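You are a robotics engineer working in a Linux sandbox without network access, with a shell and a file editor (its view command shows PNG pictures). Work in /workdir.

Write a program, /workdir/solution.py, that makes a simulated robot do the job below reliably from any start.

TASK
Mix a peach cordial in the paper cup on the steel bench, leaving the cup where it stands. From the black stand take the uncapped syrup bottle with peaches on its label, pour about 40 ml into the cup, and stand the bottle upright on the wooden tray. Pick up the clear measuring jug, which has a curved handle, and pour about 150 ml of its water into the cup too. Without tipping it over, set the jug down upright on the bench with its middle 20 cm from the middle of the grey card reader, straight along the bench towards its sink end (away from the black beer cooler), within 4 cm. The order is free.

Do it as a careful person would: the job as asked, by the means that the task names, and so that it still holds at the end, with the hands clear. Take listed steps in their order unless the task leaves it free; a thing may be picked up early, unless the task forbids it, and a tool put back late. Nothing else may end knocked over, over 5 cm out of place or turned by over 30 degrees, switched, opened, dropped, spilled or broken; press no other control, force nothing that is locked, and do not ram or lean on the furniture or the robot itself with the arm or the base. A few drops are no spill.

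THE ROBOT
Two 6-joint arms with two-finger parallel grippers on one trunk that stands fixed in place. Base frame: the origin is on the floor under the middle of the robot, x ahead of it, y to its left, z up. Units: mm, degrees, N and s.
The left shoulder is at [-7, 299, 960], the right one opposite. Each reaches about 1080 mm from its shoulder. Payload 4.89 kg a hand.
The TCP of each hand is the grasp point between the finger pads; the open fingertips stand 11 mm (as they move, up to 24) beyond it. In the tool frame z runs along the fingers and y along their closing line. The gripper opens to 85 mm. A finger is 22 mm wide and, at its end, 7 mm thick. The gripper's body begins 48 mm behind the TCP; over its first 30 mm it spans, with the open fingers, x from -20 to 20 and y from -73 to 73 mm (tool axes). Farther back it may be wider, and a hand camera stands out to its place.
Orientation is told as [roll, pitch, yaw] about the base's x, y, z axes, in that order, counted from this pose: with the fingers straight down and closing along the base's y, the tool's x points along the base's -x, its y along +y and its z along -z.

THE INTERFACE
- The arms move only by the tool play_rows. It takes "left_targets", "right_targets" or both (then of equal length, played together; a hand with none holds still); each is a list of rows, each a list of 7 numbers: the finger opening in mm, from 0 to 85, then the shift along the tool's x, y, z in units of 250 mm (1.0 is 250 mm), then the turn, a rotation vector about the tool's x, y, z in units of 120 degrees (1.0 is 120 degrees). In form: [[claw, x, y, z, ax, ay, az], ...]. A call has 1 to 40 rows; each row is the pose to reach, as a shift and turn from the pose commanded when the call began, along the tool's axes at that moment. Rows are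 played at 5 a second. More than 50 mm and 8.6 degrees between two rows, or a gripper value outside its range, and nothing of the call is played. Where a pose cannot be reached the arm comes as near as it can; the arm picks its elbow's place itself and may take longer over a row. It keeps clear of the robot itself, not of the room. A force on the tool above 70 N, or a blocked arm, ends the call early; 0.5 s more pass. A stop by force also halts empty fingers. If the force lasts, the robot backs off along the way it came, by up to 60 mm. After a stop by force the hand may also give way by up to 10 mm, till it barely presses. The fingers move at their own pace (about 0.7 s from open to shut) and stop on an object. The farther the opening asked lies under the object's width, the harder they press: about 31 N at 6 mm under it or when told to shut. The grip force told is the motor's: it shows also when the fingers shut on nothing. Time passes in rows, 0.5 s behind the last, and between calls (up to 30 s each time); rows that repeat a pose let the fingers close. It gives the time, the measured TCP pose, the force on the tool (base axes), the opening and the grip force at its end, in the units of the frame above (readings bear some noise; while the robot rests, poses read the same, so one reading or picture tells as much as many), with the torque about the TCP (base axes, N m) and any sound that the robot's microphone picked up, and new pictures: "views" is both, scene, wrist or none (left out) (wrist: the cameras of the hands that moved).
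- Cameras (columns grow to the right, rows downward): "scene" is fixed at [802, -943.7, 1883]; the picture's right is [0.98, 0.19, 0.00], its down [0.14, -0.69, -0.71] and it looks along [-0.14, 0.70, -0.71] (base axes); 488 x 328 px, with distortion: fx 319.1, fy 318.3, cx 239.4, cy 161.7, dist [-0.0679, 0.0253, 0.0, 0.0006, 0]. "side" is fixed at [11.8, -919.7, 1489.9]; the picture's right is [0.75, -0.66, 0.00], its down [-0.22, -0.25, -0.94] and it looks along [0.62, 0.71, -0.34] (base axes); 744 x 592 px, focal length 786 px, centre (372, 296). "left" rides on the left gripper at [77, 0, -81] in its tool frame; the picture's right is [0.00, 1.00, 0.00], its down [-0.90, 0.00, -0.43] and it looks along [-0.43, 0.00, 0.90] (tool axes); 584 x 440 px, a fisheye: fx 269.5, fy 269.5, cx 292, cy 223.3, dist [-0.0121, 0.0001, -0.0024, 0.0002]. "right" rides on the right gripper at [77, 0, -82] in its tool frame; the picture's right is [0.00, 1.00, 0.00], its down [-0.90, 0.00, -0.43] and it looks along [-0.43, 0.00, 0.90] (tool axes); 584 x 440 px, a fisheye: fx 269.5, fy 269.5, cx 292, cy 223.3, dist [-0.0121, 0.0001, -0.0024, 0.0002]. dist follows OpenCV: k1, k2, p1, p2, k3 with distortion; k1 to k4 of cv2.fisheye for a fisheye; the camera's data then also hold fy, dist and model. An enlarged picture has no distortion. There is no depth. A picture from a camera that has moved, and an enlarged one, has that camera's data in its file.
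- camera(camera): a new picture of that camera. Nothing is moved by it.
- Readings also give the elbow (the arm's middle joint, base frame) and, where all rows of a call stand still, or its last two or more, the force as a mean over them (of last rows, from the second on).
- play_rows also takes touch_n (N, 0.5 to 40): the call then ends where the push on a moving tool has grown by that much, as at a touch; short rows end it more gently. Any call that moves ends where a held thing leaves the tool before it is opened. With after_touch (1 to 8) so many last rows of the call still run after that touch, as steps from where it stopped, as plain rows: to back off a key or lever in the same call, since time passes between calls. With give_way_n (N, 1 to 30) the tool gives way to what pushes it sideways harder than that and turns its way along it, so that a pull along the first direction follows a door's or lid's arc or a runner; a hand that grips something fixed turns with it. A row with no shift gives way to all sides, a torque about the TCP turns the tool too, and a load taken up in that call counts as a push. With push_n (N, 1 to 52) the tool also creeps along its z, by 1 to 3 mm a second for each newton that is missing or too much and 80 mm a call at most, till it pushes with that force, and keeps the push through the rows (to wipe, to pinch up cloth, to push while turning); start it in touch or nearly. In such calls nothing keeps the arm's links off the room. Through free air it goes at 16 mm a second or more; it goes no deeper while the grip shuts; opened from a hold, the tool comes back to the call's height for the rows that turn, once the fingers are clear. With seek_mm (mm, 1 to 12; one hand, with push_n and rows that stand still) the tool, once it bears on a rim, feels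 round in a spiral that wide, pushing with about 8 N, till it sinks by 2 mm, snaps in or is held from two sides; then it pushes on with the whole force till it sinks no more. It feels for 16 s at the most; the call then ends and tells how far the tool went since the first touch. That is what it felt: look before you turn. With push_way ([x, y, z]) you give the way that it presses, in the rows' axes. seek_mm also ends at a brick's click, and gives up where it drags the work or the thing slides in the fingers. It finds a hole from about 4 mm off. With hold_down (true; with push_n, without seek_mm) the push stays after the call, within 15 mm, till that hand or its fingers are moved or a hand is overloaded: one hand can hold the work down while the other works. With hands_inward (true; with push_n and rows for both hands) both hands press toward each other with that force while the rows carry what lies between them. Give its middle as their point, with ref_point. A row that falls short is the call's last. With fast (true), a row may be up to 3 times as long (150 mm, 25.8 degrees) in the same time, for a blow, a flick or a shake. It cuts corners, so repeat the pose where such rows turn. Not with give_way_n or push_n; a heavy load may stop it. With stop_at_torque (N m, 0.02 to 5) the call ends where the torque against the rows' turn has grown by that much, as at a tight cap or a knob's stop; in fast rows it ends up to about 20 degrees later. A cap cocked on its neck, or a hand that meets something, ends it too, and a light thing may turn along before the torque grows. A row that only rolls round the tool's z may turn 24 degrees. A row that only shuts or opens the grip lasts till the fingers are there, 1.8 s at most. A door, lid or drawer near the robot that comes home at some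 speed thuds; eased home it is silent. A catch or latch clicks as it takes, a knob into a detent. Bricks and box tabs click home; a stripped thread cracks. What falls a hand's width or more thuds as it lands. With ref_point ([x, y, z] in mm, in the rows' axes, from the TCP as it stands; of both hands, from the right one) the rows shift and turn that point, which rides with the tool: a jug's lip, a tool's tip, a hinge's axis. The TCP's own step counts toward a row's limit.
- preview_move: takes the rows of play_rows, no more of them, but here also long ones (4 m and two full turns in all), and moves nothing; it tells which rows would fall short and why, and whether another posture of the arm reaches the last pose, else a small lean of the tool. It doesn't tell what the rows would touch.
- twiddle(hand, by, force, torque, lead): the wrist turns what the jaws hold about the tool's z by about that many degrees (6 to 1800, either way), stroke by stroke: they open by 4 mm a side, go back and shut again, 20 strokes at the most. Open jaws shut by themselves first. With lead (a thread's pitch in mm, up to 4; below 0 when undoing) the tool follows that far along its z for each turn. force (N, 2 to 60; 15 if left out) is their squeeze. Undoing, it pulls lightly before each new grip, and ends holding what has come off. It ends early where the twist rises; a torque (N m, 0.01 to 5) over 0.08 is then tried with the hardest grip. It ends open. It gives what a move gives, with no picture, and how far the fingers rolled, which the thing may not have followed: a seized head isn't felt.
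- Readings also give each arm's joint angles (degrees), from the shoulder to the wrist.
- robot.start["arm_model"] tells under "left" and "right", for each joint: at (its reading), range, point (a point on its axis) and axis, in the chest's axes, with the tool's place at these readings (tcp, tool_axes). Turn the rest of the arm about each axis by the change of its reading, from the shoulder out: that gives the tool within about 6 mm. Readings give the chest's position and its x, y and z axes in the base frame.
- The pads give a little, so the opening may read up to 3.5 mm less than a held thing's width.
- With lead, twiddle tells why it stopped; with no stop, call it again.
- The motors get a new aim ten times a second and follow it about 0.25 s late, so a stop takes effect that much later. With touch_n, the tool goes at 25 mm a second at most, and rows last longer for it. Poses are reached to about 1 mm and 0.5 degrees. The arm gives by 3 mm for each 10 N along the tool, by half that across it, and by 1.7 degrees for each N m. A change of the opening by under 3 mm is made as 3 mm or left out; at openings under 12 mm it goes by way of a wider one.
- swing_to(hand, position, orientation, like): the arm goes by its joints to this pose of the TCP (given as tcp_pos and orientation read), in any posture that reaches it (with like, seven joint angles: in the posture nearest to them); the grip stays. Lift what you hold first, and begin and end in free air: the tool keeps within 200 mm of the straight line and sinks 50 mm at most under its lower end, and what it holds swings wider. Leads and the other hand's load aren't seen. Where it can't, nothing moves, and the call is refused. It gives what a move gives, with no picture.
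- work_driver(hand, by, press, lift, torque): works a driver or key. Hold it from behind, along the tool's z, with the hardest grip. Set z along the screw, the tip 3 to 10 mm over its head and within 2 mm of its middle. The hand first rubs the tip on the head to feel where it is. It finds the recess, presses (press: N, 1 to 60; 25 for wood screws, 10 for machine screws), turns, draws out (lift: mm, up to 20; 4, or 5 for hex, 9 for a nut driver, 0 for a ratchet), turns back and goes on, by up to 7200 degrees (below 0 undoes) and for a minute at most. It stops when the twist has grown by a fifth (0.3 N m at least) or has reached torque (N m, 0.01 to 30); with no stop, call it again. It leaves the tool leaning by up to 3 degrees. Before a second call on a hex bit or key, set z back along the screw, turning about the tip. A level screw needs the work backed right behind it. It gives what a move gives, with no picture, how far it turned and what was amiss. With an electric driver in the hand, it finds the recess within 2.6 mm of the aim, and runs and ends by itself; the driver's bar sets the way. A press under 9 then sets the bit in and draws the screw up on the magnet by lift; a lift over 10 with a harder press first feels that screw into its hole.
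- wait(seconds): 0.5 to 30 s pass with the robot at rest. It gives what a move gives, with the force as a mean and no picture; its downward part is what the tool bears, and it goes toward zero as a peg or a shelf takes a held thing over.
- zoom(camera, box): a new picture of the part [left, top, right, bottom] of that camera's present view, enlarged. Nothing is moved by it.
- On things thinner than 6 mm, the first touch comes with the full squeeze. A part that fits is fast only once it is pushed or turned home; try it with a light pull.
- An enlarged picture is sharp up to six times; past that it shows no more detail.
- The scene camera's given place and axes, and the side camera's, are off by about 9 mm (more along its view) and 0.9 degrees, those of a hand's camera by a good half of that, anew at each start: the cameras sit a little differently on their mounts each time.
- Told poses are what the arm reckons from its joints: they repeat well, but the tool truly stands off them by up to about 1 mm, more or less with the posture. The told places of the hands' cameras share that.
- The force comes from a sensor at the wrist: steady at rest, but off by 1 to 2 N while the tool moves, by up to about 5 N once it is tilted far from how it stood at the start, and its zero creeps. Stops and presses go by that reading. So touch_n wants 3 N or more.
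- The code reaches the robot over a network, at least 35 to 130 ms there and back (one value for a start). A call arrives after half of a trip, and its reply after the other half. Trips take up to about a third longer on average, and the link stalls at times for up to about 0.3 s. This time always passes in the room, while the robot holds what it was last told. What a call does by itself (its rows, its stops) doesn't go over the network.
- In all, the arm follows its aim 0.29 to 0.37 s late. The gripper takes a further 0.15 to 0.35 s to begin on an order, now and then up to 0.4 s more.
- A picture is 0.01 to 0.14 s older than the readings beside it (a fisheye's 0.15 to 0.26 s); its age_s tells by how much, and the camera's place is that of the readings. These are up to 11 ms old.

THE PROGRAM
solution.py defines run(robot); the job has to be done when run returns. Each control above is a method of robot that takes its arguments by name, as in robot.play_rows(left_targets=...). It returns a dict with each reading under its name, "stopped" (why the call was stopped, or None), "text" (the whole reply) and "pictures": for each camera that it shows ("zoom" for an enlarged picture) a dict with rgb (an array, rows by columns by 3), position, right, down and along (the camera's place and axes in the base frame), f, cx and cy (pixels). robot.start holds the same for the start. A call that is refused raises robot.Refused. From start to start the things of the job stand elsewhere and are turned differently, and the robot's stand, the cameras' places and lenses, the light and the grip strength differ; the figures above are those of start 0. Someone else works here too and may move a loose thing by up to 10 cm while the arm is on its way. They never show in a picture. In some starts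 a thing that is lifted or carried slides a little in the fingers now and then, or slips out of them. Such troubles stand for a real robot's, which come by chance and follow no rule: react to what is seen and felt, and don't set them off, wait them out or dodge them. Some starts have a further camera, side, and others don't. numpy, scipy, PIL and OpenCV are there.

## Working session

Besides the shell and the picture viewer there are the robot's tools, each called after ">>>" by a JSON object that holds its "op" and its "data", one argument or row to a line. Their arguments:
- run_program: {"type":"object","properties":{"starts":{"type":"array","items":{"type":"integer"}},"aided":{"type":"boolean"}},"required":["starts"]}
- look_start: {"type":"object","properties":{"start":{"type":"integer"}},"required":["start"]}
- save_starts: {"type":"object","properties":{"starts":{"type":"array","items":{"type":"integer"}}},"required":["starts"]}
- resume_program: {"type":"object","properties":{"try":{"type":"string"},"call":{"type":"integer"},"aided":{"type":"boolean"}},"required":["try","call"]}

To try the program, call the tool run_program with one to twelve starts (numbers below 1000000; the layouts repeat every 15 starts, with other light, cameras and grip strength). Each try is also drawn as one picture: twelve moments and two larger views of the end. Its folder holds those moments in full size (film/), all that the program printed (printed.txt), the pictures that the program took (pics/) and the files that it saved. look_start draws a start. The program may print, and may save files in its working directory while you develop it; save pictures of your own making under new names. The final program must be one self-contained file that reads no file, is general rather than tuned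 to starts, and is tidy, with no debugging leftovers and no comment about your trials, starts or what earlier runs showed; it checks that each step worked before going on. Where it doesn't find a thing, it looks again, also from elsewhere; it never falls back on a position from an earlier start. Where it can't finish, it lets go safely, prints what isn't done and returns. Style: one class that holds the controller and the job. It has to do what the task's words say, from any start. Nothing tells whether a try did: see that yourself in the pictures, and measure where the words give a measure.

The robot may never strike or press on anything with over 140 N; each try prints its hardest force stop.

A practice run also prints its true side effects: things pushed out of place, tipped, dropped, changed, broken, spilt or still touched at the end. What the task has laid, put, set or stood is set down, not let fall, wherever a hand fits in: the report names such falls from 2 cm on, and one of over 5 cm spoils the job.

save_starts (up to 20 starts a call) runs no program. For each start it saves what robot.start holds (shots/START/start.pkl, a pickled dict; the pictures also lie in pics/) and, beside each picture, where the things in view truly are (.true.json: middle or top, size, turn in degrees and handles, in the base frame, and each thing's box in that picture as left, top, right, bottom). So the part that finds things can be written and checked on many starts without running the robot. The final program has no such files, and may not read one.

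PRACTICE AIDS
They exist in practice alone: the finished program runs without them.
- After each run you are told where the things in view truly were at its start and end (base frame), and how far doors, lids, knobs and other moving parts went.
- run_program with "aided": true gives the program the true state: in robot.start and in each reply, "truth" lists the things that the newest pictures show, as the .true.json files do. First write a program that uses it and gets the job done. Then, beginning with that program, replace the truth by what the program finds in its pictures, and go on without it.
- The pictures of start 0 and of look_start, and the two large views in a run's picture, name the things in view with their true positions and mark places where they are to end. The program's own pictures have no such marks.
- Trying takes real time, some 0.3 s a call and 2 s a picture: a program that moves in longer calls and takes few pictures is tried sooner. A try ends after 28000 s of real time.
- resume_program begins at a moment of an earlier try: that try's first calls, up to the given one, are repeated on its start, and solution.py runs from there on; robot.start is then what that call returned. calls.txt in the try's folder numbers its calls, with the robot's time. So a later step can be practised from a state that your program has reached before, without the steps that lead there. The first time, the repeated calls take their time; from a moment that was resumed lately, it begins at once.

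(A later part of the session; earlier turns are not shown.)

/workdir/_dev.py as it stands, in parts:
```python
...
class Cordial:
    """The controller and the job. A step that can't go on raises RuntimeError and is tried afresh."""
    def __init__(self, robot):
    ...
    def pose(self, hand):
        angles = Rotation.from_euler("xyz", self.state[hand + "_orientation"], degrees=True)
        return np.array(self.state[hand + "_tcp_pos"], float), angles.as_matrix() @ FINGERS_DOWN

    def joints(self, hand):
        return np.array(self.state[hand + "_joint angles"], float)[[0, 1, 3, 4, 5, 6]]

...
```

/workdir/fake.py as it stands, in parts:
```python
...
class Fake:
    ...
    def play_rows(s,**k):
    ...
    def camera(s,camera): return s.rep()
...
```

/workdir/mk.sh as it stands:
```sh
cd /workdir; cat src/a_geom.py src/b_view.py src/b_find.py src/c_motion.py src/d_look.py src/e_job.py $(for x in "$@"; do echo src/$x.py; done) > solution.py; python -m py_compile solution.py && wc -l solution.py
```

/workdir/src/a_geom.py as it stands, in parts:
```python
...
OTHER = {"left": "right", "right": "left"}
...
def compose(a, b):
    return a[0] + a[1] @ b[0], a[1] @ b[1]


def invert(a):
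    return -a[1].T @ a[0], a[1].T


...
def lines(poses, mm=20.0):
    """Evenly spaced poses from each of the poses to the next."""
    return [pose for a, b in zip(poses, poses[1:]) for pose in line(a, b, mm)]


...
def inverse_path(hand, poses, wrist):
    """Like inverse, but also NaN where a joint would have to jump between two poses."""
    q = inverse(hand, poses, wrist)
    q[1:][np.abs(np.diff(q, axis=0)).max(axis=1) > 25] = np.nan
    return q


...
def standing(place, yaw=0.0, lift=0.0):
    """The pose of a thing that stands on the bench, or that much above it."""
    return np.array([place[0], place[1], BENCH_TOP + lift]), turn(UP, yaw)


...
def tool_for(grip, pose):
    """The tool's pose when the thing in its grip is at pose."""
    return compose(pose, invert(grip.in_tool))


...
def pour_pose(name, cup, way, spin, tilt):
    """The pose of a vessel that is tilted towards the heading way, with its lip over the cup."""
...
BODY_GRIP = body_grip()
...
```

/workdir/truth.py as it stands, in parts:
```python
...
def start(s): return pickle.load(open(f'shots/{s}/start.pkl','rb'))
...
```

>>> {"op": "run_program", "data": {
  "starts": [1,2,3,4,5,8],
  "aided": true
}}

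```text
start 1: the program ran to its end; ended at 359 s after 218 calls; force stops 0; side effects: none; picture: runs/017_start1/film.png
truly, at the start (base frame, mm): peach syrup bottle middle [766.0, 381.0, 1058.0], turned -48.0 degrees; paper cup middle [690.0, 108.0, 956.0], turned 79.0 degrees; serving tray top [926.0, -500.0, 909.0], turned 0.0 degrees; measuring jug middle [516.0, -424.0, 972.0], turned 18.0 degrees; steel work bench top [770.0, -510.0, 900.0], turned -90.0 degrees; card reader cancel key middle [508.0, -47.0, 925.0], slid to -0.0 (shut 0.0, open 2.0); card reader seven key middle [525.0, -47.0, 928.0], slid to -0.0 (shut 0.0, open 2.0); card reader zero key middle [508.0, -63.0, 925.0], slid to -0.0 (shut 0.0, open 2.0); card reader four key middle [541.0, -47.0, 931.0], slid to -0.0 (shut 0.0, open 2.0); card reader eight key middle [525.0, -63.0, 928.0], slid to -0.0 (shut 0.0, open 2.0); card reader enter key middle [508.0, -80.0, 925.0], slid to -0.0 (shut 0.0, open 2.0); card reader five key middle [541.0, -63.0, 931.0], slid to -0.0 (shut 0.0, open 2.0); card reader one key middle [557.0, -47.0, 934.0], slid to -0.0 (shut 0.0, open 2.0); card reader nine key middle [525.0, -80.0, 928.0], slid to -0.0 (shut 0.0, open 2.0); card reader two key middle [557.0, -63.0, 934.0], slid to -0.0 (shut 0.0, open 2.0); card reader six key middle [541.0, -80.0, 931.0], slid to -0.0 (shut 0.0, open 2.0)
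truly, at the end (base frame, mm): peach syrup bottle middle [934.0, -502.0, 1067.0], turned -109.0 degrees; paper cup middle [690.0, 108.0, 956.0], turned 79.0 degrees; serving tray top [926.0, -500.0, 909.0], turned 0.0 degrees; measuring jug middle [583.0, -269.0, 972.0], turned -51.0 degrees; steel work bench top [770.0, -510.0, 900.0], turned -90.0 degrees; chilled water tap handle middle [553.0, 548.0, 1339.0], turned to 0.0 degrees (shut 0.0, open 48.0); water flow lever middle [586.0, 513.0, 1274.0], turned to 80.0 degrees (shut 0.0, open 90.0)
truly, parts that move: card reader cancel key slides from 0 (shut) to 2 (open) mm: -0 at the start, -0 to -0 on the way, -0 at the end; card reader seven key slides from 0 (shut) to 2 (open) mm: -0 at the start, -0 to -0 on the way, -0 at the end; card reader zero key slides from 0 (shut) to 2 (open) mm: -0 at the start, -0 to -0 on the way, -0 at the end; card reader four key slides from 0 (shut) to 2 (open) mm: -0 at the start, -0 to -0 on the way, -0 at the end; card reader eight key slides from 0 (shut) to 2 (open) mm: -0 at the start, -0 to -0 on the way, -0 at the end; card reader enter key slides from 0 (shut) to 2 (open) mm: -0 at the start, -0 to -0 on the way, -0 at the end; card reader five key slides from 0 (shut) to 2 (open) mm: -0 at the start, -0 to -0 on the way, -0 at the end; card reader one key slides from 0 (shut) to 2 (open) mm: -0 at the start, -0 to -0 on the way, -0 at the end
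[39] see cup 0.78 [691.  109.4] 0 err [1.  1.4] 
[39] see jug 0.45 [ 502.  -427.9] 18 err [-0.1  0.7] 0 
[39] see reader 0.80 [579. -64.] 0 
[39] see tray 0.83 [ 931.  -502.3] -0 err [ 5.  -2.3] -0 
[39] see bottle 0.63 [771.2 378.6] 0 err [ 5.2 -2.4] 
[39] room [411. 240.   0.] 0.0 cpu 12
[54] see bottle 0.79 [766.4 382.6] 0 err [0.4 1.6] 
[57] see bottle 0.84 [765. 382.] 0 err [-1.  1.] 
[63] see bottle 0.81 [765.6 382.6] 0 err [-0.4  1.6] 
[74] picked bottle left w 30.8 N 6.7
[91] release left [860.5  70.6 899.8] 30.8
[115] see bottle 0.86 [860.9  68.2] 0 err [ 0.9 -0.8] 
[118] see bottle 0.84 [859.9  66.8] 0 err [-0.1 -2.2] 
[123] see bottle 0.83 [859.3  66.6] 0 err [-0.7 -2.4] 
[135] picked bottle right w 76.8 N 6.7
[139] see cup 1.00 [691.3 109.8] 0 err [1.3 1.8] 
[151] see cup 0.96 [689.3 106.9] 0 err [-0.7 -1.1] 
[151] way 160 -90
 81.3:0(16) 89.3:0(16) 90.0:0(16) 90.7:0(17) 91.4:0(16) 92.1:0(16) 92.8:0(16) 93.5:0(16) 94.2:0(17) 94.9:0(16) 95.6:0(16) 96.3:0(16) 97.0:0(15) 97.7:0(16) 98.4:0(18) 99.1:3(57) 99.7:14(69) 99.8:22(69) 99.7:30(79)
 90.5:38(64)
[215] release right [ 931.8 -502.7  908.6] 76.8
[222] see bottle 0.83 [ 932.4 -503.7] 0 err [-1.6 -1.7] 
[226] see tray 0.59 [ 926.4 -506.1] -1 err [ 0.4 -6.1] -1 
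[240] see jug 0.97 [ 502.6 -428.3] 18 err [0.6 0.2] -0 
[244] see jug 0.53 [ 502.6 -428.3] 18 err [0.6 0.2] -0 
[258] picked jug right w 9.6 N 4.8
[263] see cup 0.96 [691.5 111.2] 0 err [1.5 3.2] 
[283] see cup 1.00 [689.  107.6] 0 err [-1.  -0.4] 
[283] way 120 180
[286] IN HAND jug [ 2.1  0.1 -3.6] tilt 49 told 46 z 93 w 9.6
 46.6:42(96) 54.6:41(93) 55.6:41(95) 56.6:41(91) 57.6:42(97) 58.6:48(91) 59.6:57(90) 60.6:71(84) 61.6:89(84) 62.5:104(97) 63.1:119(96) 63.6:134(94) 63.8:148(96) 63.8:157(97) 63.8:161(98) 64.1:163(99) 64.4:166(93) 64.7:171(99) 65.0:175(99) 65.3:180(97) 65.6:183(99)
 56.4:187(98)
[340] release right [ 573.7 -258.3  904.8] 9.6
[342] MOVED jug [ 575.4 -259.9  974. ] -> [ 573.7 -257.6  972. ] yaw -49.0 -51.0 tilt 0 tcp dist [679, 96]
[351] see reader 0.84 [586. -67.] 0 
[354] see jug 1.00 [ 575.2 -258.9] -51 err [ 1.4 -1.3] -0 
Done: 38 ml of syrup and 149 ml of water.
[359] end cpu 25

start 2: the program ran to its end; ended at 160 s after 88 calls; force stops 0; side effects: syrup peach broken; spilled 128 ml or g; something was spilt; picture: runs/017_start2/film.png
truly, at the start (base frame, mm): peach syrup bottle middle [766.0, 481.0, 1058.0], turned -48.0 degrees; paper cup middle [573.0, 78.0, 956.0], turned 1.0 degrees; serving tray top [998.0, -336.0, 909.0], turned 91.0 degrees; measuring jug middle [578.0, -349.0, 972.0], turned 5.0 degrees; steel work bench top [770.0, -410.0, 900.0], turned -90.0 degrees; card reader cancel key middle [514.0, -53.0, 925.0], slid to -0.0 (shut 0.0, open 2.0); card reader seven key middle [531.0, -53.0, 928.0], slid to -0.0 (shut 0.0, open 2.0); card reader four key middle [547.0, -53.0, 931.0], slid to -0.0 (shut 0.0, open 2.0); card reader one key middle [563.0, -53.0, 934.0], slid to -0.0 (shut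 0.0, open 2.0); card reader zero key middle [514.0, -69.0, 925.0], slid to -0.0 (shut 0.0, open 2.0); card reader eight key middle [531.0, -69.0, 928.0], slid to -0.0 (shut 0.0, open 2.0); card reader five key middle [547.0, -69.0, 931.0], slid to -0.0 (shut 0.0, open 2.0); card reader two key middle [563.0, -69.0, 934.0], slid to -0.0 (shut 0.0, open 2.0); card reader enter key middle [514.0, -86.0, 925.0], slid to -0.0 (shut 0.0, open 2.0); card reader nine key middle [531.0, -86.0, 928.0], slid to -0.0 (shut 0.0, open 2.0); card reader six key middle [547.0, -86.0, 931.0], slid to -0.0 (shut 0.0, open 2.0)
truly, at the end (base frame, mm): peach syrup bottle middle [8137.0, -3741.0, -59843.0], turned -88.0 degrees; paper cup middle [573.0, 78.0, 956.0], turned 1.0 degrees; serving tray top [998.0, -336.0, 909.0], turned 91.0 degrees; measuring jug middle [578.0, -349.0, 972.0], turned 5.0 degrees; steel work bench top [770.0, -410.0, 900.0], turned -90.0 degrees
truly, parts that move: card reader cancel key slides from 0 (shut) to 2 (open) mm: -0 at the start, -0 to -0 on the way, -0 at the end; card reader seven key slides from 0 (shut) to 2 (open) mm: -0 at the start, -0 to -0 on the way, -0 at the end; card reader four key slides from 0 (shut) to 2 (open) mm: -0 at the start, -0 to -0 on the way, -0 at the end; card reader one key slides from 0 (shut) to 2 (open) mm: -0 at the start, -0 to -0 on the way, -0 at the end; card reader zero key slides from 0 (shut) to 2 (open) mm: -0 at the start, -0 to -0 on the way, -0 at the end; card reader eight key slides from 0 (shut) to 2 (open) mm: -0 at the start, -0 to -0 on the way, -0 at the end; card reader five key slides from 0 (shut) to 2 (open) mm: -0 at the start, -0 to -0 on the way, -0 at the end; card reader two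 key slides from 0 (shut) to 2 (open) mm: -0 at the start, -0 to -0 on the way, -0 at the end
[38] see cup 0.86 [574.3  76.3] 0 err [ 1.3 -1.7] 
[38] see jug 0.50 [ 563.3 -349.9] 5 err [-0.   0.4] 0 
[38] see reader 0.79 [585. -70.] 2 
[38] see tray 0.79 [ 999.4 -339.6] 90 err [ 1.4 -3.6] -1 
[38] see bottle 0.57 [764.6 479.1] 0 err [-1.4 -1.9] 
[38] room [411. 336.   0.] 0.0 cpu 11
[52] see bottle 0.81 [766.2 479.5] 0 err [ 0.2 -1.5] 
[55] see bottle 0.81 [765.2 478.1] 0 err [-0.8 -2.9] 
[61] see bottle 0.73 [764.6 477.9] 0 err [-1.4 -3.1] 
[70] IN HAND bottle [  2.4   0.9 -30.1] tilt 0 told 0 z 30 w 28.1
add syrup: the bottle hasn't come up with the hand
[80] IN HAND bottle [ 40.7   5.3 -27.7] tilt 15 told 1 z 31 w 27.3
[84] release left [634.8 256.  931. ] 27.3
[91] MOVED bottle [ 663.  286. 1061.] -> [  8137.  -3741. -59843.] yaw -66.0 -88.0 tilt 6 tcp dist [313, 701]
[108] see bottle 0.15 [638.8 250.8] 0 err [-7498.2  3991.8] REJECTED
[108] see bottle 0.34 [565.  219.8] 0 err [-7572.   3960.8] 
[108] see bottle 0.45 [562.6 220.2] 0 err [-7574.4  3961.2] 
[115] see bottle 0.05 [561.2 218.4] 0 err [-7575.8  3959.4] REJECTED
add syrup: the bottle isn't where it was
[118] see bottle 0.49 [561.  226.6] 0 err [-7576.   3967.6] 
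[121] see bottle 0.04 [559.2 222.8] 0 err [-7577.8  3963.8] REJECTED
add syrup: the bottle isn't where it was
[125] see bottle 0.36 [559. 223.] 0 err [-7578.  3964.] 
[128] see bottle 0.06 [554.  225.6] 0 err [-7583.   3966.6] REJECTED
add syrup: the bottle isn't where it was
[132] see bottle 0.31 [552.6 215. ] 0 err [-7584.4  3956. ] 
[134] see bottle 0.05 [551.6 214. ] 0 err [-7585.4  3955. ] REJECTED
add syrup: the bottle isn't where it was
[140] see bottle 0.27 [556.6 223. ] 0 err [-7580.4  3964. ] REJECTED
[140] see bottle 0.42 [579.6 219.2] 0 err [-7557.4  3960.2] 
[140] see bottle 0.40 [571.6 220. ] 0 err [-7565.4  3961. ] 
[145] see bottle 0.05 [569. 219.] 0 err [-7568.  3960.] REJECTED
add syrup: the bottle isn't where it was
Not done: add syrup, stand bottle on tray, add water, stand jug by reader, clear hands
[160] end cpu 17

start 3: the program ran to its end; ended at 414 s after 246 calls; force stops 0; side effects: none; picture: runs/017_start3/film.png
truly, at the start (base frame, mm): peach syrup bottle middle [766.0, 431.0, 1058.0], turned -48.0 degrees; paper cup middle [552.0, 240.0, 956.0], turned -124.0 degrees; serving tray top [987.0, -404.0, 909.0], turned 94.0 degrees; measuring jug middle [568.0, -338.0, 972.0], turned 87.0 degrees; steel work bench top [770.0, -460.0, 900.0], turned -90.0 degrees; chilled water tap handle middle [553.0, 598.0, 1339.0], turned to 0.0 degrees (shut 0.0, open 48.0); water flow lever middle [585.0, 563.0, 1274.0], turned to 80.0 degrees (shut 0.0, open 90.0); beer tap handle middle [553.0, 683.0, 1345.0], turned to 0.0 degrees (shut 0.0, open 48.0); faceted tumbler middle [546.0, 601.0, 1021.0], turned -80.0 degrees; paper towel middle [569.0, 638.0, 971.0], its own corners [[496.0, 775.0, 973.0], [496.0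, 519.0, 947.0], [642.0, 512.0, 950.0], [642.0, 775.0, 974.0]], 96% lying open; wooden sign holder middle [304.0, 932.0, 1228.0], turned -30.0 degrees; card reader enter key middle [604.0, -67.0, 925.0], slid to -0.0 (shut 0.0, open 2.0); card reader nine key middle [621.0, -67.0, 928.0], slid to -0.0 (shut 0.0, open 2.0); card reader zero key middle [604.0, -51.0, 925.0], slid to -0.0 (shut 0.0, open 2.0); ham sandwich sign middle [306.0, 938.0, 1289.0], turned -30.0 degrees; card reader eight key middle [621.0, -51.0, 928.0], slid to -0.0 (shut 0.0, open 2.0)
truly, at the end (base frame, mm): peach syrup bottle middle [986.0, -405.0, 1067.0], turned -118.0 degrees; paper cup middle [552.0, 240.0, 956.0], turned -124.0 degrees; serving tray top [987.0, -404.0, 909.0], turned 94.0 degrees; measuring jug middle [674.0, -246.0, 972.0], turned 110.0 degrees; steel work bench top [770.0, -460.0, 900.0], turned -90.0 degrees; water flow lever middle [585.0, 563.0, 1274.0], turned to 80.0 degrees (shut 0.0, open 90.0); chilled water tap handle middle [553.0, 598.0, 1339.0], turned to 0.0 degrees (shut 0.0, open 48.0)
truly, parts that move: chilled water tap handle turns from 0 (shut) to 48 (open) degrees: 0 at the start, 0 to 0 on the way, 0 at the end; water flow lever turns from 0 (shut) to 90 (open) degrees: 80 at the start, 80 to 80 on the way, 80 at the end; beer tap handle turns from 0 (shut) to 48 (open) degrees: 0 at the start, 0 to 0 on the way, 0 at the end; card reader enter key slides from 0 (shut) to 2 (open) mm: -0 at the start, -0 to -0 on the way, -0 at the end; card reader nine key slides from 0 (shut) to 2 (open) mm: -0 at the start, -0 to -0 on the way, -0 at the end; card reader zero key slides from 0 (shut) to 2 (open) mm: -0 at the start, -0 to -0 on the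 way, -0 at the end; card reader eight key slides from 0 (shut) to 2 (open) mm: -0 at the start, -0 to -0 on the way, -0 at the end; card reader six key slides from 0 (shut) to 2 (open) mm: -0 at the start, -0 to -0 on the way, -0 at the end
6.5] 93 err [ 3.5 -2.5] -1 
[40] see bottle 0.70 [769.4 429.1] 0 err [ 3.4 -1.9] 
[40] room [411. 285.   0.] 0.0 cpu 11
[55] see bottle 0.81 [767.  431.1] 0 err [1.  0.1] 
[58] see bottle 0.84 [766.4 430.9] 0 err [ 0.4 -0.1] 
[64] see bottle 0.82 [766.6 430.3] 0 err [ 0.6 -0.7] 
[75] picked bottle left w 31.2 N 7.1
[91] release left [726.1 205.7 900.1] 30.7
[115] see bottle 0.84 [725.7 205.7] 0 err [ 1.7 -0.3] 
[118] see bottle 0.82 [725.1 205.1] 0 err [ 1.1 -0.9] 
[123] see bottle 0.80 [729.3 209.7] 0 err [5.3 3.7] 
[134] IN HAND bottle [-4.6 -0.1  0.3] tilt 0 told 0 z 30 w 76.1
[135] picked bottle right w 76.1 N 6.2
[139] see cup 1.00 [553.3 238.6] 0 err [ 1.3 -1.4] 
[151] see cup 1.00 [551.  237.8] 0 err [-1.  -2.2] 
[151] way 140 -90
 82.1:0(13) 90.1:0(12) 90.8:0(13) 91.5:0(13) 92.2:0(12) 92.9:0(12) 93.6:0(12) 94.3:0(12) 95.0:0(12) 95.7:0(13) 96.4:0(13) 97.1:0(12) 97.8:0(12) 98.5:0(30) 99.2:5(69) 99.7:14(74) 99.9:21(79) 99.9:27(79) 99.8:33(80)
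 90.6:40(64)
[221] release right [ 990.5 -406.6  909.3] 76.1
[228] see bottle 0.84 [ 989.9 -406. ] 0 err [ 3.9 -1. ] 
[234] see tray 0.56 [ 992.3 -409.2] 95 err [ 5.3 -5.2] 1 
[240] see jug 0.79 [ 567.6 -354.7] 87 err [ 0.4 -2. ] 0 
[243] see jug 0.59 [ 567.6 -354.7] 87 err [ 0.4 -2. ] 0 
[256] IN HAND jug [ 1.8 -2.3 -3.4] tilt 3 told 1 z 29 w 10.1
[258] picked jug right w 10.1 N 4.6
[262] see cup 1.00 [553.1 239.5] 0 err [ 1.1 -0.5] 
[280] see cup 0.82 [550.2 237.7] 0 err [-1.8 -2.3] 
[280] way 350 180
 47.5:39(95) 55.5:36(84) 56.5:40(98) 57.5:43(80) 58.5:53(89) 59.5:68(92) 60.5:85(96) 61.5:104(87) 62.2:121(96) 62.6:135(97) 62.9:146(96) 63.0:154(99) 63.2:162(96) 63.3:167(96) 63.6:172(99) 63.9:177(99) 64.2:180(98) 64.5:185(98)
 55.3:187(97)
[337] release right [ 677.8 -260.5  905.4] 10.1
[346] see reader 0.35 [630.  32.] 80 REJECTED
[346] see reader 0.36 [571.  33.] 126 REJECTED
[350] see reader 0.00  REJECTED
[350] see reader 0.00  REJECTED
[354] see reader 0.41 [670.   2.] 46 REJECTED
[354] see reader 0.00  REJECTED
stand jug by reader: the reader isn't found
[361] see jug 0.93 [ 680.1 -259.3] 110 err [ 1.1 -0.5] 0 
[364] see jug 0.68 [ 680.1 -259.3] 110 err [ 1.1 -0.5] 0 
[379] picked jug right w 9.6 N 4.0
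[389] release right [ 677.9 -260.2  904.4] 9.6
[391] MOVED jug [ 677.8 -257.9  974. ] -> [ 679.  -259.8  972. ] yaw 109.0 110.0 tilt 0 tcp dist [725, 96]
[398] see reader 0.93 [676. -54.] 2 
[402] see jug 0.93 [ 679.1 -260.4] 110 err [ 0.1 -0.6] -0 
Done: 40 ml of syrup and 148 ml of water.
[414] end cpu 29

start 4: the program ran to its end; ended at 194 s after 89 calls; force stops 0; side effects: syrup peach is still touched; picture: runs/017_start4/film.png
truly, at the start (base frame, mm): peach syrup bottle middle [766.0, 381.0, 1058.0], turned -48.0 degrees; paper cup middle [701.0, 148.0, 956.0], turned -7.0 degrees; serving tray top [960.0, -475.0, 909.0], turned -90.0 degrees; measuring jug middle [617.0, -321.0, 972.0], turned 94.0 degrees; steel work bench top [770.0, -510.0, 900.0], turned -90.0 degrees; chilled water tap handle middle [553.0, 548.0, 1339.0], turned to 0.0 degrees (shut 0.0, open 48.0); beer tap handle middle [553.0, 633.0, 1345.0], turned to 0.0 degrees (shut 0.0, open 48.0); water flow lever middle [586.0, 513.0, 1274.0], turned to 80.0 degrees (shut 0.0, open 90.0); faceted tumbler middle [546.0, 551.0, 1021.0], turned -80.0 degrees; wooden sign holder middle [304.0, 882.0, 1228.0], turned -30.0 degrees; paper towel middle [569.0, 588.0, 971.0], its own corners [[496.0, 725.0, 973.0], [496.0, 469.0, 947.0], [642.0, 462.0, 950.0], [642.0, 725.0, 974.0]], 96% lying open; ham sandwich sign middle [306.0, 888.0, 1289.0], turned -30.0 degrees; wooden sign holder middle [158.0, 893.0, 1228.0], turned -20.0 degrees; pan bagna sign middle [159.0, 897.0, 1271.0], turned -20.0 degrees; tall beer glass middle [688.0, 401.0, 979.0], turned 75.0 degrees
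truly, at the end (base frame, mm): peach syrup bottle middle [660.0, 28.0, 1166.0], turned -107.0 degrees; paper cup middle [701.0, 148.0, 956.0], turned -7.0 degrees; serving tray top [960.0, -475.0, 909.0], turned -90.0 degrees; measuring jug middle [617.0, -321.0, 972.0], turned 94.0 degrees; steel work bench top [770.0, -510.0, 900.0], turned -90.0 degrees; card reader cancel key middle [876.0, 47.0, 925.0], slid to -0.0 (shut 0.0, open 2.0); card reader zero key middle [876.0, 31.0, 925.0], slid to -0.0 (shut 0.0, open 2.0); card reader enter key middle [876.0, 14.0, 925.0], slid to -0.0 (shut 0.0, open 2.0); card reader seven key middle [893.0, 47.0, 928.0], slid to -0.0 (shut 0.0, open 2.0); card reader eight key middle [893.0, 31.0, 928.0], slid to -0.0 (shut 0.0, open 2.0); card reader nine key middle [893.0, 14.0, 928.0], slid to -0.0 (shut 0.0, open 2.0); card reader four key middle [909.0, 47.0, 931.0], slid to -0.0 (shut 0.0, open 2.0); card reader five key middle [909.0, 31.0, 931.0], slid to -0.0 (shut 0.0, open 2.0); card reader six key middle [909.0, 14.0, 931.0], slid to -0.0 (shut 0.0, open 2.0); card reader one key middle [925.0, 47.0, 934.0], slid to -0.0 (shut 0.0, open 2.0); card reader two key middle [925.0, 31.0, 934.0], slid to -0.0 (shut 0.0, open 2.0)
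truly, parts that move: chilled water tap handle turns from 0 (shut) to 48 (open) degrees: 0 at the start, 0 to 0 on the way, 0 at the end; beer tap handle turns from 0 (shut) to 48 (open) degrees: 0 at the start, 0 to 0 on the way, 0 at the end; water flow lever turns from 0 (shut) to 90 (open) degrees: 80 at the start, 80 to 80 on the way, 80 at the end; card reader enter key slides from 0 (shut) to 2 (open) mm: -0 at the start, -0 to -0 on the way, -0 at the end; card reader zero key slides from 0 (shut) to 2 (open) mm: -0 at the start, -0 to -0 on the way, -0 at the end; card reader cancel key slides from 0 (shut) to 2 (open) mm: -0 at the start, -0 to -0 on the way, -0 at the end; card reader nine key slides from 0 (shut) to 2 (open) mm: -0 at the start, -0 to -0 on the way, -0 at the end; card reader eight key slides from 0 (shut) to 2 (open) mm: -0 at the start, -0 to -0 on the way, -0 at the end
[40] see cup 0.77 [702.6 145.9] 0 err [ 1.6 -2.1] 
[40] see jug 0.34 [ 618.7 -334.7] 93 err [0.6 0.9] -1 
[40] see reader 0.77 [949.  29.] 0 
[40] see tray 0.85 [ 965.5 -476.8] 90 err [ 5.5 -1.8] 180 
[40] see bottle 0.61 [771.5 375.2] 0 err [ 5.5 -5.8] 
[40] room [411. 237.   0.] 0.0 cpu 12
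[56] see bottle 0.78 [767.9 379.2] 0 err [ 1.9 -1.8] 
[59] see bottle 0.79 [767.3 379.8] 0 err [ 1.3 -1.2] 
[65] see bottle 0.69 [767.1 379.6] 0 err [ 1.1 -1.4] 
[75] picked bottle left w 31.2 N 6.6
[95] release left [635.  -22.9 900.6] 31.2
[117] see bottle 0.84 [633.  -22.1] 0 err [-1.  -1.1] 
[120] see bottle 0.82 [631.6 -21.5] 0 err [-2.4 -0.5] 
[125] see bottle 0.80 [633.  -21.3] 0 err [-1.  -0.3] 
[136] picked bottle right w 76.8 N 6.6
[140] see cup 1.00 [701.8 146.3] 0 err [ 0.8 -1.7] 
[154] see cup 0.99 [701.8 145.4] 0 err [ 0.8 -2.6] 
[154] way 70 -90
add syrup: the right arm fell short
add syrup: the right arm fell short
[165] see cup 0.97 [702.8 144.8] 0 err [ 1.8 -3.2] 
add syrup: there is no way to pour from the bottle
add syrup: there is no way to set the bottle down
[178] see cup 0.97 [702.2 145.5] 0 err [ 1.2 -2.5] 
add syrup: there is no way to pour from the bottle
[190] see cup 0.90 [702.6 145.4] 0 err [ 1.6 -2.6] 
add syrup: there is no way to pour from the bottle
let go: there is no way to set the bottle down
let go: there is no way to set the bottle down
let go: there is no way to set the bottle down
let go: there is no way to set the bottle down
let go: there is no way to set the bottle down
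let go: there is no way to set the bottle down
Not done: add syrup, stand bottle on tray, add water, stand jug by reader, clear hands
[194] end cpu 25

start 5: the program ran to its end; ended at 404 s after 251 calls; force stops 0; side effects: none; picture: runs/017_start5/film.png
truly, at the start (base frame, mm): peach syrup bottle middle [766.0, 381.0, 1058.0], turned -48.0 degrees; paper cup middle [586.0, 190.0, 956.0], turned -82.0 degrees; serving tray top [966.0, -410.0, 909.0], turned -90.0 degrees; measuring jug middle [499.0, -366.0, 972.0], turned -83.0 degrees; steel work bench top [770.0, -510.0, 900.0], turned -90.0 degrees; chilled water tap handle middle [553.0, 548.0, 1339.0], turned to 0.0 degrees (shut 0.0, open 48.0); beer tap handle middle [553.0, 633.0, 1345.0], turned to 0.0 degrees (shut 0.0, open 48.0); water flow lever middle [585.0, 513.0, 1274.0], turned to 80.0 degrees (shut 0.0, open 90.0); faceted tumbler middle [546.0, 551.0, 1021.0], turned -80.0 degrees; paper towel middle [569.0, 588.0, 971.0], its own corners [[496.0, 725.0, 973.0], [496.0, 469.0, 947.0], [642.0, 462.0, 950.0], [642.0, 725.0, 974.0]], 96% lying open; wooden sign holder middle [157.0, 893.0, 1228.0], turned -20.0 degrees; pan bagna sign middle [159.0, 897.0, 1271.0], turned -20.0 degrees; card reader enter key middle [489.0, -53.0, 925.0], slid to -0.0 (shut 0.0, open 2.0); card reader nine key middle [506.0, -53.0, 928.0], slid to -0.0 (shut 0.0, open 2.0); card reader zero key middle [489.0, -36.0, 925.0], slid to -0.0 (shut 0.0, open 2.0); card reader six key middle [522.0, -53.0, 931.0], slid to -0.0 (shut 0.0, open 2.0)
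truly, at the end (base frame, mm): peach syrup bottle middle [971.0, -411.0, 1067.0], turned -89.0 degrees; paper cup middle [586.0, 190.0, 956.0], turned -82.0 degrees; serving tray top [966.0, -410.0, 909.0], turned -90.0 degrees; measuring jug middle [560.0, -235.0, 972.0], turned 170.0 degrees; steel work bench top [770.0, -510.0, 900.0], turned -90.0 degrees; chilled water tap handle middle [553.0, 548.0, 1339.0], turned to 0.0 degrees (shut 0.0, open 48.0); water flow lever middle [585.0, 513.0, 1274.0], turned to 80.0 degrees (shut 0.0, open 90.0)
truly, parts that move: chilled water tap handle turns from 0 (shut) to 48 (open) degrees: 0 at the start, 0 to 0 on the way, 0 at the end; beer tap handle turns from 0 (shut) to 48 (open) degrees: 0 at the start, 0 to 0 on the way, 0 at the end; water flow lever turns from 0 (shut) to 90 (open) degrees: 80 at the start, 80 to 80 on the way, 80 at the end; card reader enter key slides from 0 (shut) to 2 (open) mm: -0 at the start, -0 to -0 on the way, -0 at the end; card reader nine key slides from 0 (shut) to 2 (open) mm: -0 at the start, -0 to -0 on the way, -0 at the end; card reader zero key slides from 0 (shut) to 2 (open) mm: -0 at the start, -0 to -0 on the way, -0 at the end; card reader six key slides from 0 (shut) to 2 (open) mm: -0 at the start, -0 to -0 on the way, -0 at the end; card reader eight key slides from 0 (shut) to 2 (open) mm: -0 at the start, -0 to -0 on the way, -0 at the end
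11.4] 89 err [ 2.7 -1.4] 179 
[38] see bottle 0.64 [768.5 378.2] 0 err [ 2.5 -2.8] 
[38] room [411. 237.   0.] 0.0 cpu 11
[53] see bottle 0.83 [766.5 380.6] 0 err [ 0.5 -0.4] 
[56] see bottle 0.82 [764.7 380. ] 0 err [-1.3 -1. ] 
[62] see bottle 0.82 [767.3 382.2] 0 err [1.3 1.2] 
[72] picked bottle left w 30.7 N 5.9
[87] release left [770.4 156.6 900. ] 30.7
[112] see bottle 0.84 [768.4 153.8] 0 err [-0.6 -2.2] 
[115] see bottle 0.83 [767.8 152.8] 0 err [-1.2 -3.2] 
[120] see bottle 0.83 [768.  153.4] 0 err [-1.  -2.6] 
[131] picked bottle right w 76.4 N 6.6
[135] see cup 1.00 [586.6 190.3] 0 err [0.6 0.3] 
[148] see cup 1.00 [586.5 190. ] 0 err [ 0.5 -0. ] 
[148] way 170 -90
 81.5:0(13) 89.5:0(13) 90.2:0(13) 90.9:0(13) 91.6:0(13) 92.3:0(13) 93.0:0(13) 93.7:0(13) 94.4:0(13) 95.1:0(13) 95.8:0(14) 96.5:0(13) 97.2:0(13) 97.9:0(14) 98.6:0(13) 99.3:6(66) 99.8:14(69) 99.8:23(73) 99.7:29(80)
 90.5:39(60)
[208] release right [ 969.2 -411.9  909.1] 76.4
[215] see bottle 0.83 [ 968.6 -413.3] 0 err [-2.4 -2.3] 
[220] see tray 0.67 [ 965.2 -405.9] 91 err [-0.8  4.1] -179 
[237] see jug 0.95 [ 496.6 -351.3] -84 err [-0.6  0.1] -1 
[240] see jug 0.51 [ 496.6 -351.3] -84 err [-0.6  0.1] -1 
[253] IN HAND jug [ 1.7 -1.8 -3.6] tilt 3 told 0 z 30 w 9.6
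[255] picked jug right w 9.6 N 4.9
[258] see cup 1.00 [586.6 191. ] 0 err [0.6 1. ] 
[277] see cup 0.73 [585.4 189.4] 0 err [-0.6 -0.6] 
[277] way 10 180
 45.9:40(98) 53.9:42(97) 54.9:42(98) 55.9:43(98) 56.9:43(97) 57.9:-(35)
 48.7:49(98) 56.7:53(97) 57.7:55(99) 58.7:59(86) 59.7:69(95) 60.7:80(94) 61.7:96(93) 62.5:112(91) 63.0:131(96) 63.1:141(98) 63.2:151(97) 63.3:156(99) 63.4:161(96) 63.7:168(97) 64.0:172(97) 64.3:177(99) 64.6:182(96)
 55.4:187(98)
[336] release right [ 568.5 -239.   905.4] 9.6
[346] see reader 0.39 [468.  46.] 120 REJECTED
[346] see reader 0.83 [567. -39.] 0 
[346] see reader 0.39 [492.  50.] 102 REJECTED
[352] see reader 0.00  REJECTED
[352] see reader 0.24 [577. 159.] -54 REJECTED
[355] see reader 0.00  REJECTED
[355] see reader 0.29 [537. 153.] -84 REJECTED
stand jug by reader: the reader isn't found
[361] see jug 0.80 [ 568. -236.] 173 err [ 0.4 -2.2] 0 
[364] see jug 0.64 [ 568. -236.] 173 err [ 0.4 -2.2] 0 
[377] IN HAND jug [ 1.3 -2.7 -3. ] tilt 3 told 0 z 30 w 9.9
[379] picked jug right w 9.9 N 3.2
[386] release right [ 575.1 -240.1  905. ] 9.9
[396] see reader 0.87 [566. -38.] 2 
[400] see jug 0.96 [ 574.  -239.1] 170 err [-0.4 -1.6] -0 
Done: 39 ml of syrup and 148 ml of water.
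[404] end cpu 30

start 8: the program ran to its end; ended at 248 s after 158 calls; force stops 0; side effects: none; picture: runs/017_start8/film.png
truly, at the start (base frame, mm): peach syrup bottle middle [716.0, 381.0, 1058.0], turned -48.0 degrees; paper cup middle [433.0, -50.0, 956.0], turned -25.0 degrees; serving tray top [925.0, -469.0, 909.0], turned 87.0 degrees; measuring jug middle [603.0, -463.0, 972.0], turned 95.0 degrees; steel work bench top [720.0, -510.0, 900.0], turned -90.0 degrees; card reader enter key middle [531.0, 154.0, 925.0], slid to -0.0 (shut 0.0, open 2.0); card reader nine key middle [548.0, 154.0, 928.0], slid to -0.0 (shut 0.0, open 2.0); card reader zero key middle [531.0, 171.0, 925.0], slid to -0.0 (shut 0.0, open 2.0); card reader eight key middle [548.0, 171.0, 928.0], slid to -0.0 (shut 0.0, open 2.0); card reader six key middle [564.0, 154.0, 931.0], slid to -0.0 (shut 0.0, open 2.0); card reader cancel key middle [531.0, 187.0, 925.0], slid to -0.0 (shut 0.0, open 2.0); card reader five key middle [564.0, 171.0, 931.0], slid to -0.0 (shut 0.0, open 2.0); card reader seven key middle [548.0, 187.0, 928.0], slid to -0.0 (shut 0.0, open 2.0); card reader three key middle [580.0, 154.0, 934.0], slid to -0.0 (shut 0.0, open 2.0); card reader four key middle [564.0, 187.0, 931.0], slid to -0.0 (shut 0.0, open 2.0); card reader two key middle [580.0, 171.0, 934.0], slid to -0.0 (shut 0.0, open 2.0)
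truly, at the end (base frame, mm): peach syrup bottle middle [716.0, 381.0, 1058.0], turned -48.0 degrees; paper cup middle [433.0, -50.0, 956.0], turned -25.0 degrees; serving tray top [925.0, -469.0, 909.0], turned 87.0 degrees; measuring jug middle [603.0, -463.0, 972.0], turned 95.0 degrees; steel work bench top [720.0, -510.0, 900.0], turned -90.0 degrees; water flow lever middle [536.0, 513.0, 1274.0], turned to 80.0 degrees (shut 0.0, open 90.0); chilled water tap handle middle [503.0, 548.0, 1339.0], turned to 0.0 degrees (shut 0.0, open 48.0); beer tap handle middle [503.0, 633.0, 1345.0], turned to 0.0 degrees (shut 0.0, open 48.0)
truly, parts that move: card reader enter key slides from 0 (shut) to 2 (open) mm: -0 at the start, -0 to -0 on the way, -0 at the end; card reader nine key slides from 0 (shut) to 2 (open) mm: -0 at the start, -0 to -0 on the way, -0 at the end; card reader zero key slides from 0 (shut) to 2 (open) mm: -0 at the start, -0 to -0 on the way, -0 at the end; card reader eight key slides from 0 (shut) to 2 (open) mm: -0 at the start, -0 to -0 on the way, -0 at the end; card reader six key slides from 0 (shut) to 2 (open) mm: -0 at the start, -0 to -0 on the way, -0 at the end; card reader cancel key slides from 0 (shut) to 2 (open) mm: -0 at the start, -0 to -0 on the way, -0 at the end; card reader five key slides from 0 (shut) to 2 (open) mm: -0 at the start, -0 to -0 on the way, -0 at the end; card reader seven key slides from 0 (shut) to 2 (open) mm: -0 at the start, -0 to -0 on the way, -0 at the end
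[39] see cup 0.86 [434.2 -51.1] 0 err [ 1.2 -1.1] 
[39] see jug 0.00 [ 603.2 -476.9] 93 err [-1.1  0.8] -2 REJECTED
[39] see reader 0.77 [604. 167.] 0 
[39] see tray 0.84 [ 929.4 -471.2] 87 err [ 4.4 -2.2] 0 
[39] see bottle 0.44 [719.1 377.2] 0 err [ 3.1 -3.8] 
survey: not found: jug
[85] see cup 0.90 [434.3 -51.1] 0 err [ 1.3 -1.1] 
[85] see jug 0.00 [ 603.3 -477.2] 92 err [-0.9  0.5] -3 REJECTED
[85] see reader 0.76 [604. 169.] 2 
[85] see tray 0.86 [ 929.3 -471.8] 87 err [ 4.3 -2.8] -0 
[85] see bottle 0.40 [717.4 375.4] 0 err [ 1.4 -5.6] 
survey: not found: jug
[128] see cup 0.91 [434.2 -51.1] 0 err [ 1.2 -1.1] 
[128] see jug 0.00 [ 603.1 -477.6] 96 err [-1.2  0.1] 1 REJECTED
[128] see reader 0.75 [602. 167.] 0 
[128] see tray 0.86 [ 928.8 -471.7] 87 err [ 3.8 -2.7] -0 
[128] see bottle 0.44 [715.6 377.9] 0 err [-0.4 -3.1] 
survey: not found: jug
[168] see cup 0.91 [433.6 -51.4] 0 err [ 0.6 -1.4] 
[168] see jug 0.00 [ 603.4 -476.8] 94 err [-0.9  0.8] -1 REJECTED
[168] see reader 0.77 [604. 169.] 2 
[168] see tray 0.84 [ 929.6 -471.2] 87 err [ 4.6 -2.2] -0 
[168] see bottle 0.44 [716.3 376.9] 0 err [ 0.3 -4.1] 
survey: not found: jug
[209] see cup 0.94 [433.6 -51.4] 0 err [ 0.6 -1.4] 
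[209] see jug 0.18 [ 603.4 -476.7] 93 err [-0.9  0.9] -2 REJECTED
[209] see reader 0.77 [604. 167.] 0 
[209] see tray 0.82 [ 928.9 -470.7] 86 err [ 3.9 -1.7] -1 
[209] see bottle 0.44 [718.4 378.1] 0 err [ 2.4 -2.9] 
survey: not found: jug
[248] see cup 0.87 [433.8 -50.7] 0 err [ 0.8 -0.7] 
[248] see jug 0.00 [ 603.4 -477.1] 93 err [-0.9  0.5] -2 REJECTED
[248] see reader 0.75 [602. 169.] 0 
[248] see tray 0.79 [ 928.6 -471.2] 87 err [ 3.6 -2.2] 0 
[248] see bottle 0.47 [715.7 377.7] 0 err [-0.3 -3.3] 
survey: not found: jug
Not done: survey, add syrup, stand bottle on tray, add water, stand jug by reader, clear hands
[248] end cpu 53
```

```bash
cd /workdir; sed -n '60,89p' runs/017_start4/calls.txt | tr '\n' ';'; echo; sed -n '28,48p' runs/017_start2/calls.txt | tr '\n' ';'; ls runs/017_start4/film runs/017_start4/pics | tr '\n' ' '
```

```text
60 124.2 s play_rows;61 125.3 s wait;62 125.4 s zoom;63 129.6 s play_rows;64 131.2 s wait;65 133.2 s play_rows;66 134.7 s play_rows;67 136.3 s wait;68 139.2 s play_rows;69 140.3 s wait;70 140.4 s zoom;71 143.2 s play_rows;72 146.3 s play_rows;73 152.3 s play_rows;74 153.5 s wait;75 153.6 s zoom;76 156.9 s play_rows;77 161.8 s play_rows;78 164.1 s play_rows;79 165.2 s wait;80 165.3 s zoom;81 171.5 s play_rows;82 176.9 s play_rows;83 178.0 s wait;84 178.1 s zoom;85 182.6 s play_rows;86 188.4 s play_rows;87 189.6 s wait;88 189.6 s zoom;89 193.5 s play_rows;
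28 38.2 s play_rows;29 50.8 s play_rows;30 51.9 s wait;31 52.0 s zoom;32 53.7 s play_rows;33 54.7 s wait;34 54.8 s zoom;35 59.7 s play_rows;36 60.7 s wait;37 60.8 s zoom;38 64.4 s play_rows;39 66.0 s wait;40 68.3 s play_rows;41 69.8 s play_rows;42 71.4 s wait;43 79.5 s play_rows;44 81.1 s wait;45 82.3 s play_rows;46 83.9 s wait;47 86.9 s play_rows;48 90.7 s play_rows;runs/017_start4/film: 00_0s.png 01_11s.png 02_26s.png 03_40s.png 04_64s.png 05_75s.png 06_101s.png 07_116s.png 08_131s.png 09_152s.png 10_183s.png 11_194s.png  runs/017_start4/pics: 000_left.json 000_left.png 000_right.json 000_right.png 000_scene.json 000_scene.png 000_side.json 000_side.png 006_left.json 006_left.png 010_left.json 010_left.png 014_left.json 014_left.png 018_left.json 018_left.png 023_right.json 023_right.png 026_right.json 026_right.png 030_right.json 030_right.png 033_right.json 033_right.png 039_zoom.json 039_zoom.png 042_zoom.json 042_zoom.png 046_zoom.json 046_zoom.png 072_zoom.json 072_zoom.png 075_zoom.json 075_zoom.png 079_zoom.json 079_zoom.png 089_zoom.json 089_zoom.png 095_zoom.json 095_zoom.png 101_zoom.json 101_zoom.png 106_zoom.json 106_zoom.png 111_zoom.json 111_zoom.png 
```

View /workdir/runs/017_start4/film.png

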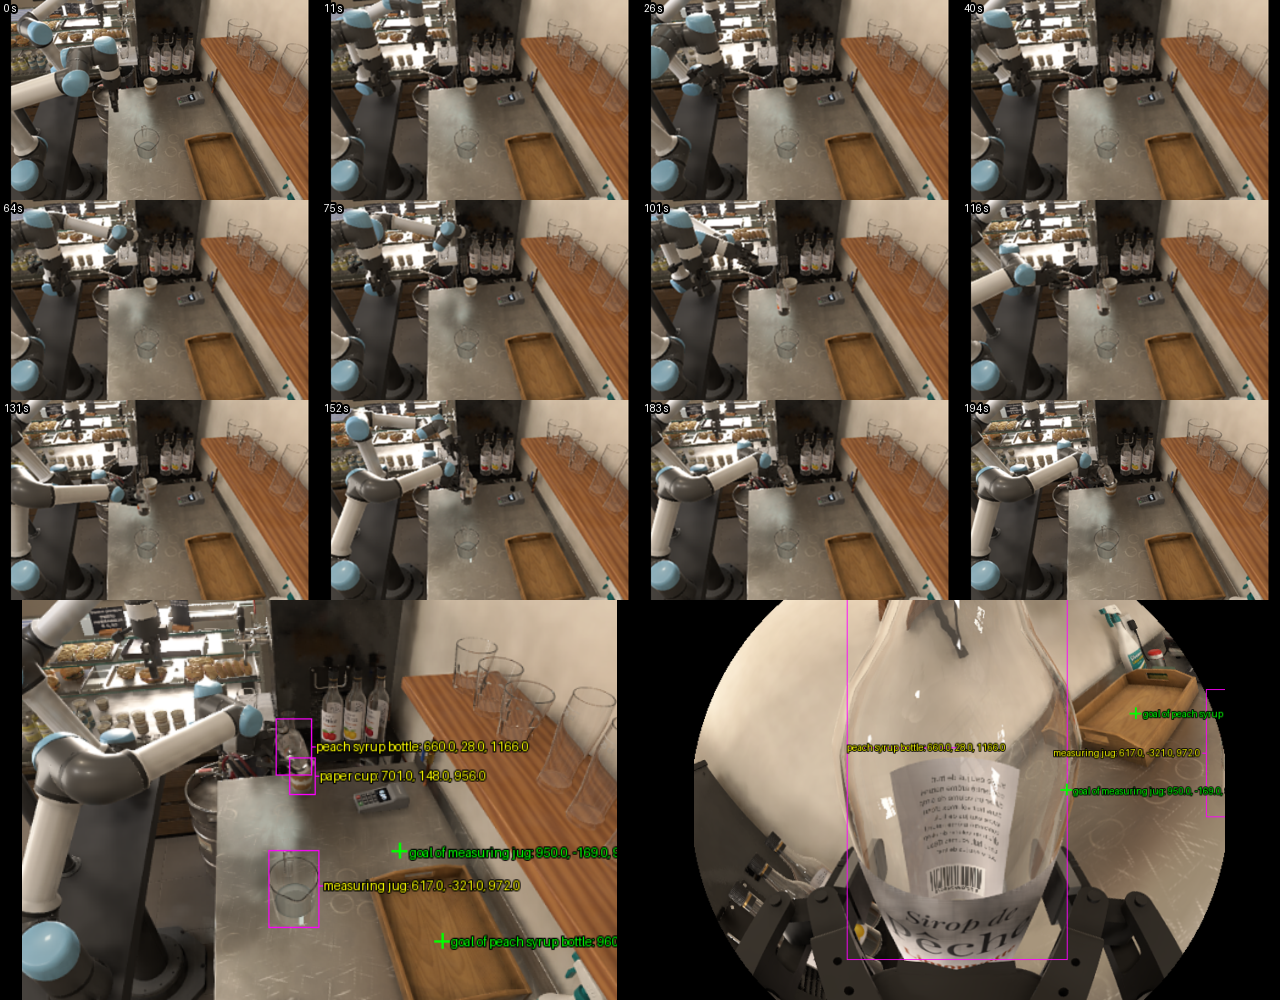

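```bash
cd /workdir && cat > src/x_prev.py <<'EOF'


def run(robot):
    np.set_printoptions(precision=1,suppress=True,linewidth=200)
    c = Cordial.__new__(Cordial)
    robot.start.setdefault("pictures", {})
    for h in OTHER:
        robot.start["pictures"][h] = robot.camera(camera=h)["pictures"][h]
    c.__init__(robot)
    cup = standing((701.8, 145.4))
    print(c.joints("right"), c.joints("left"), c.pose("right")[0], c.pose("left")[0])
    poses = lines([c.pose("right")] + [tool_for(BODY_GRIP, pour_pose("bottle", cup, 70, -90, t)) for t in np.arange(4, 101, 4)], 30)
    print(inverse_path("right", poses, -1)[::3])
    origin = invert(c.pose("right"))
    rows = [[0, *(p / 250).tolist(), *(Rotation.from_matrix(r).as_rotvec(degrees=True) / 120).tolist()] for p, r in [compose(origin, pose) for pose in poses]]
    r = robot.preview_move(right_targets=rows)
    print(r.keys()); print(r["text"])
    r = robot.play_rows(right_targets=rows[:21])
    print(r["text"])
EOF
sh mk.sh x_prev
```

```text
1597 solution.py
```

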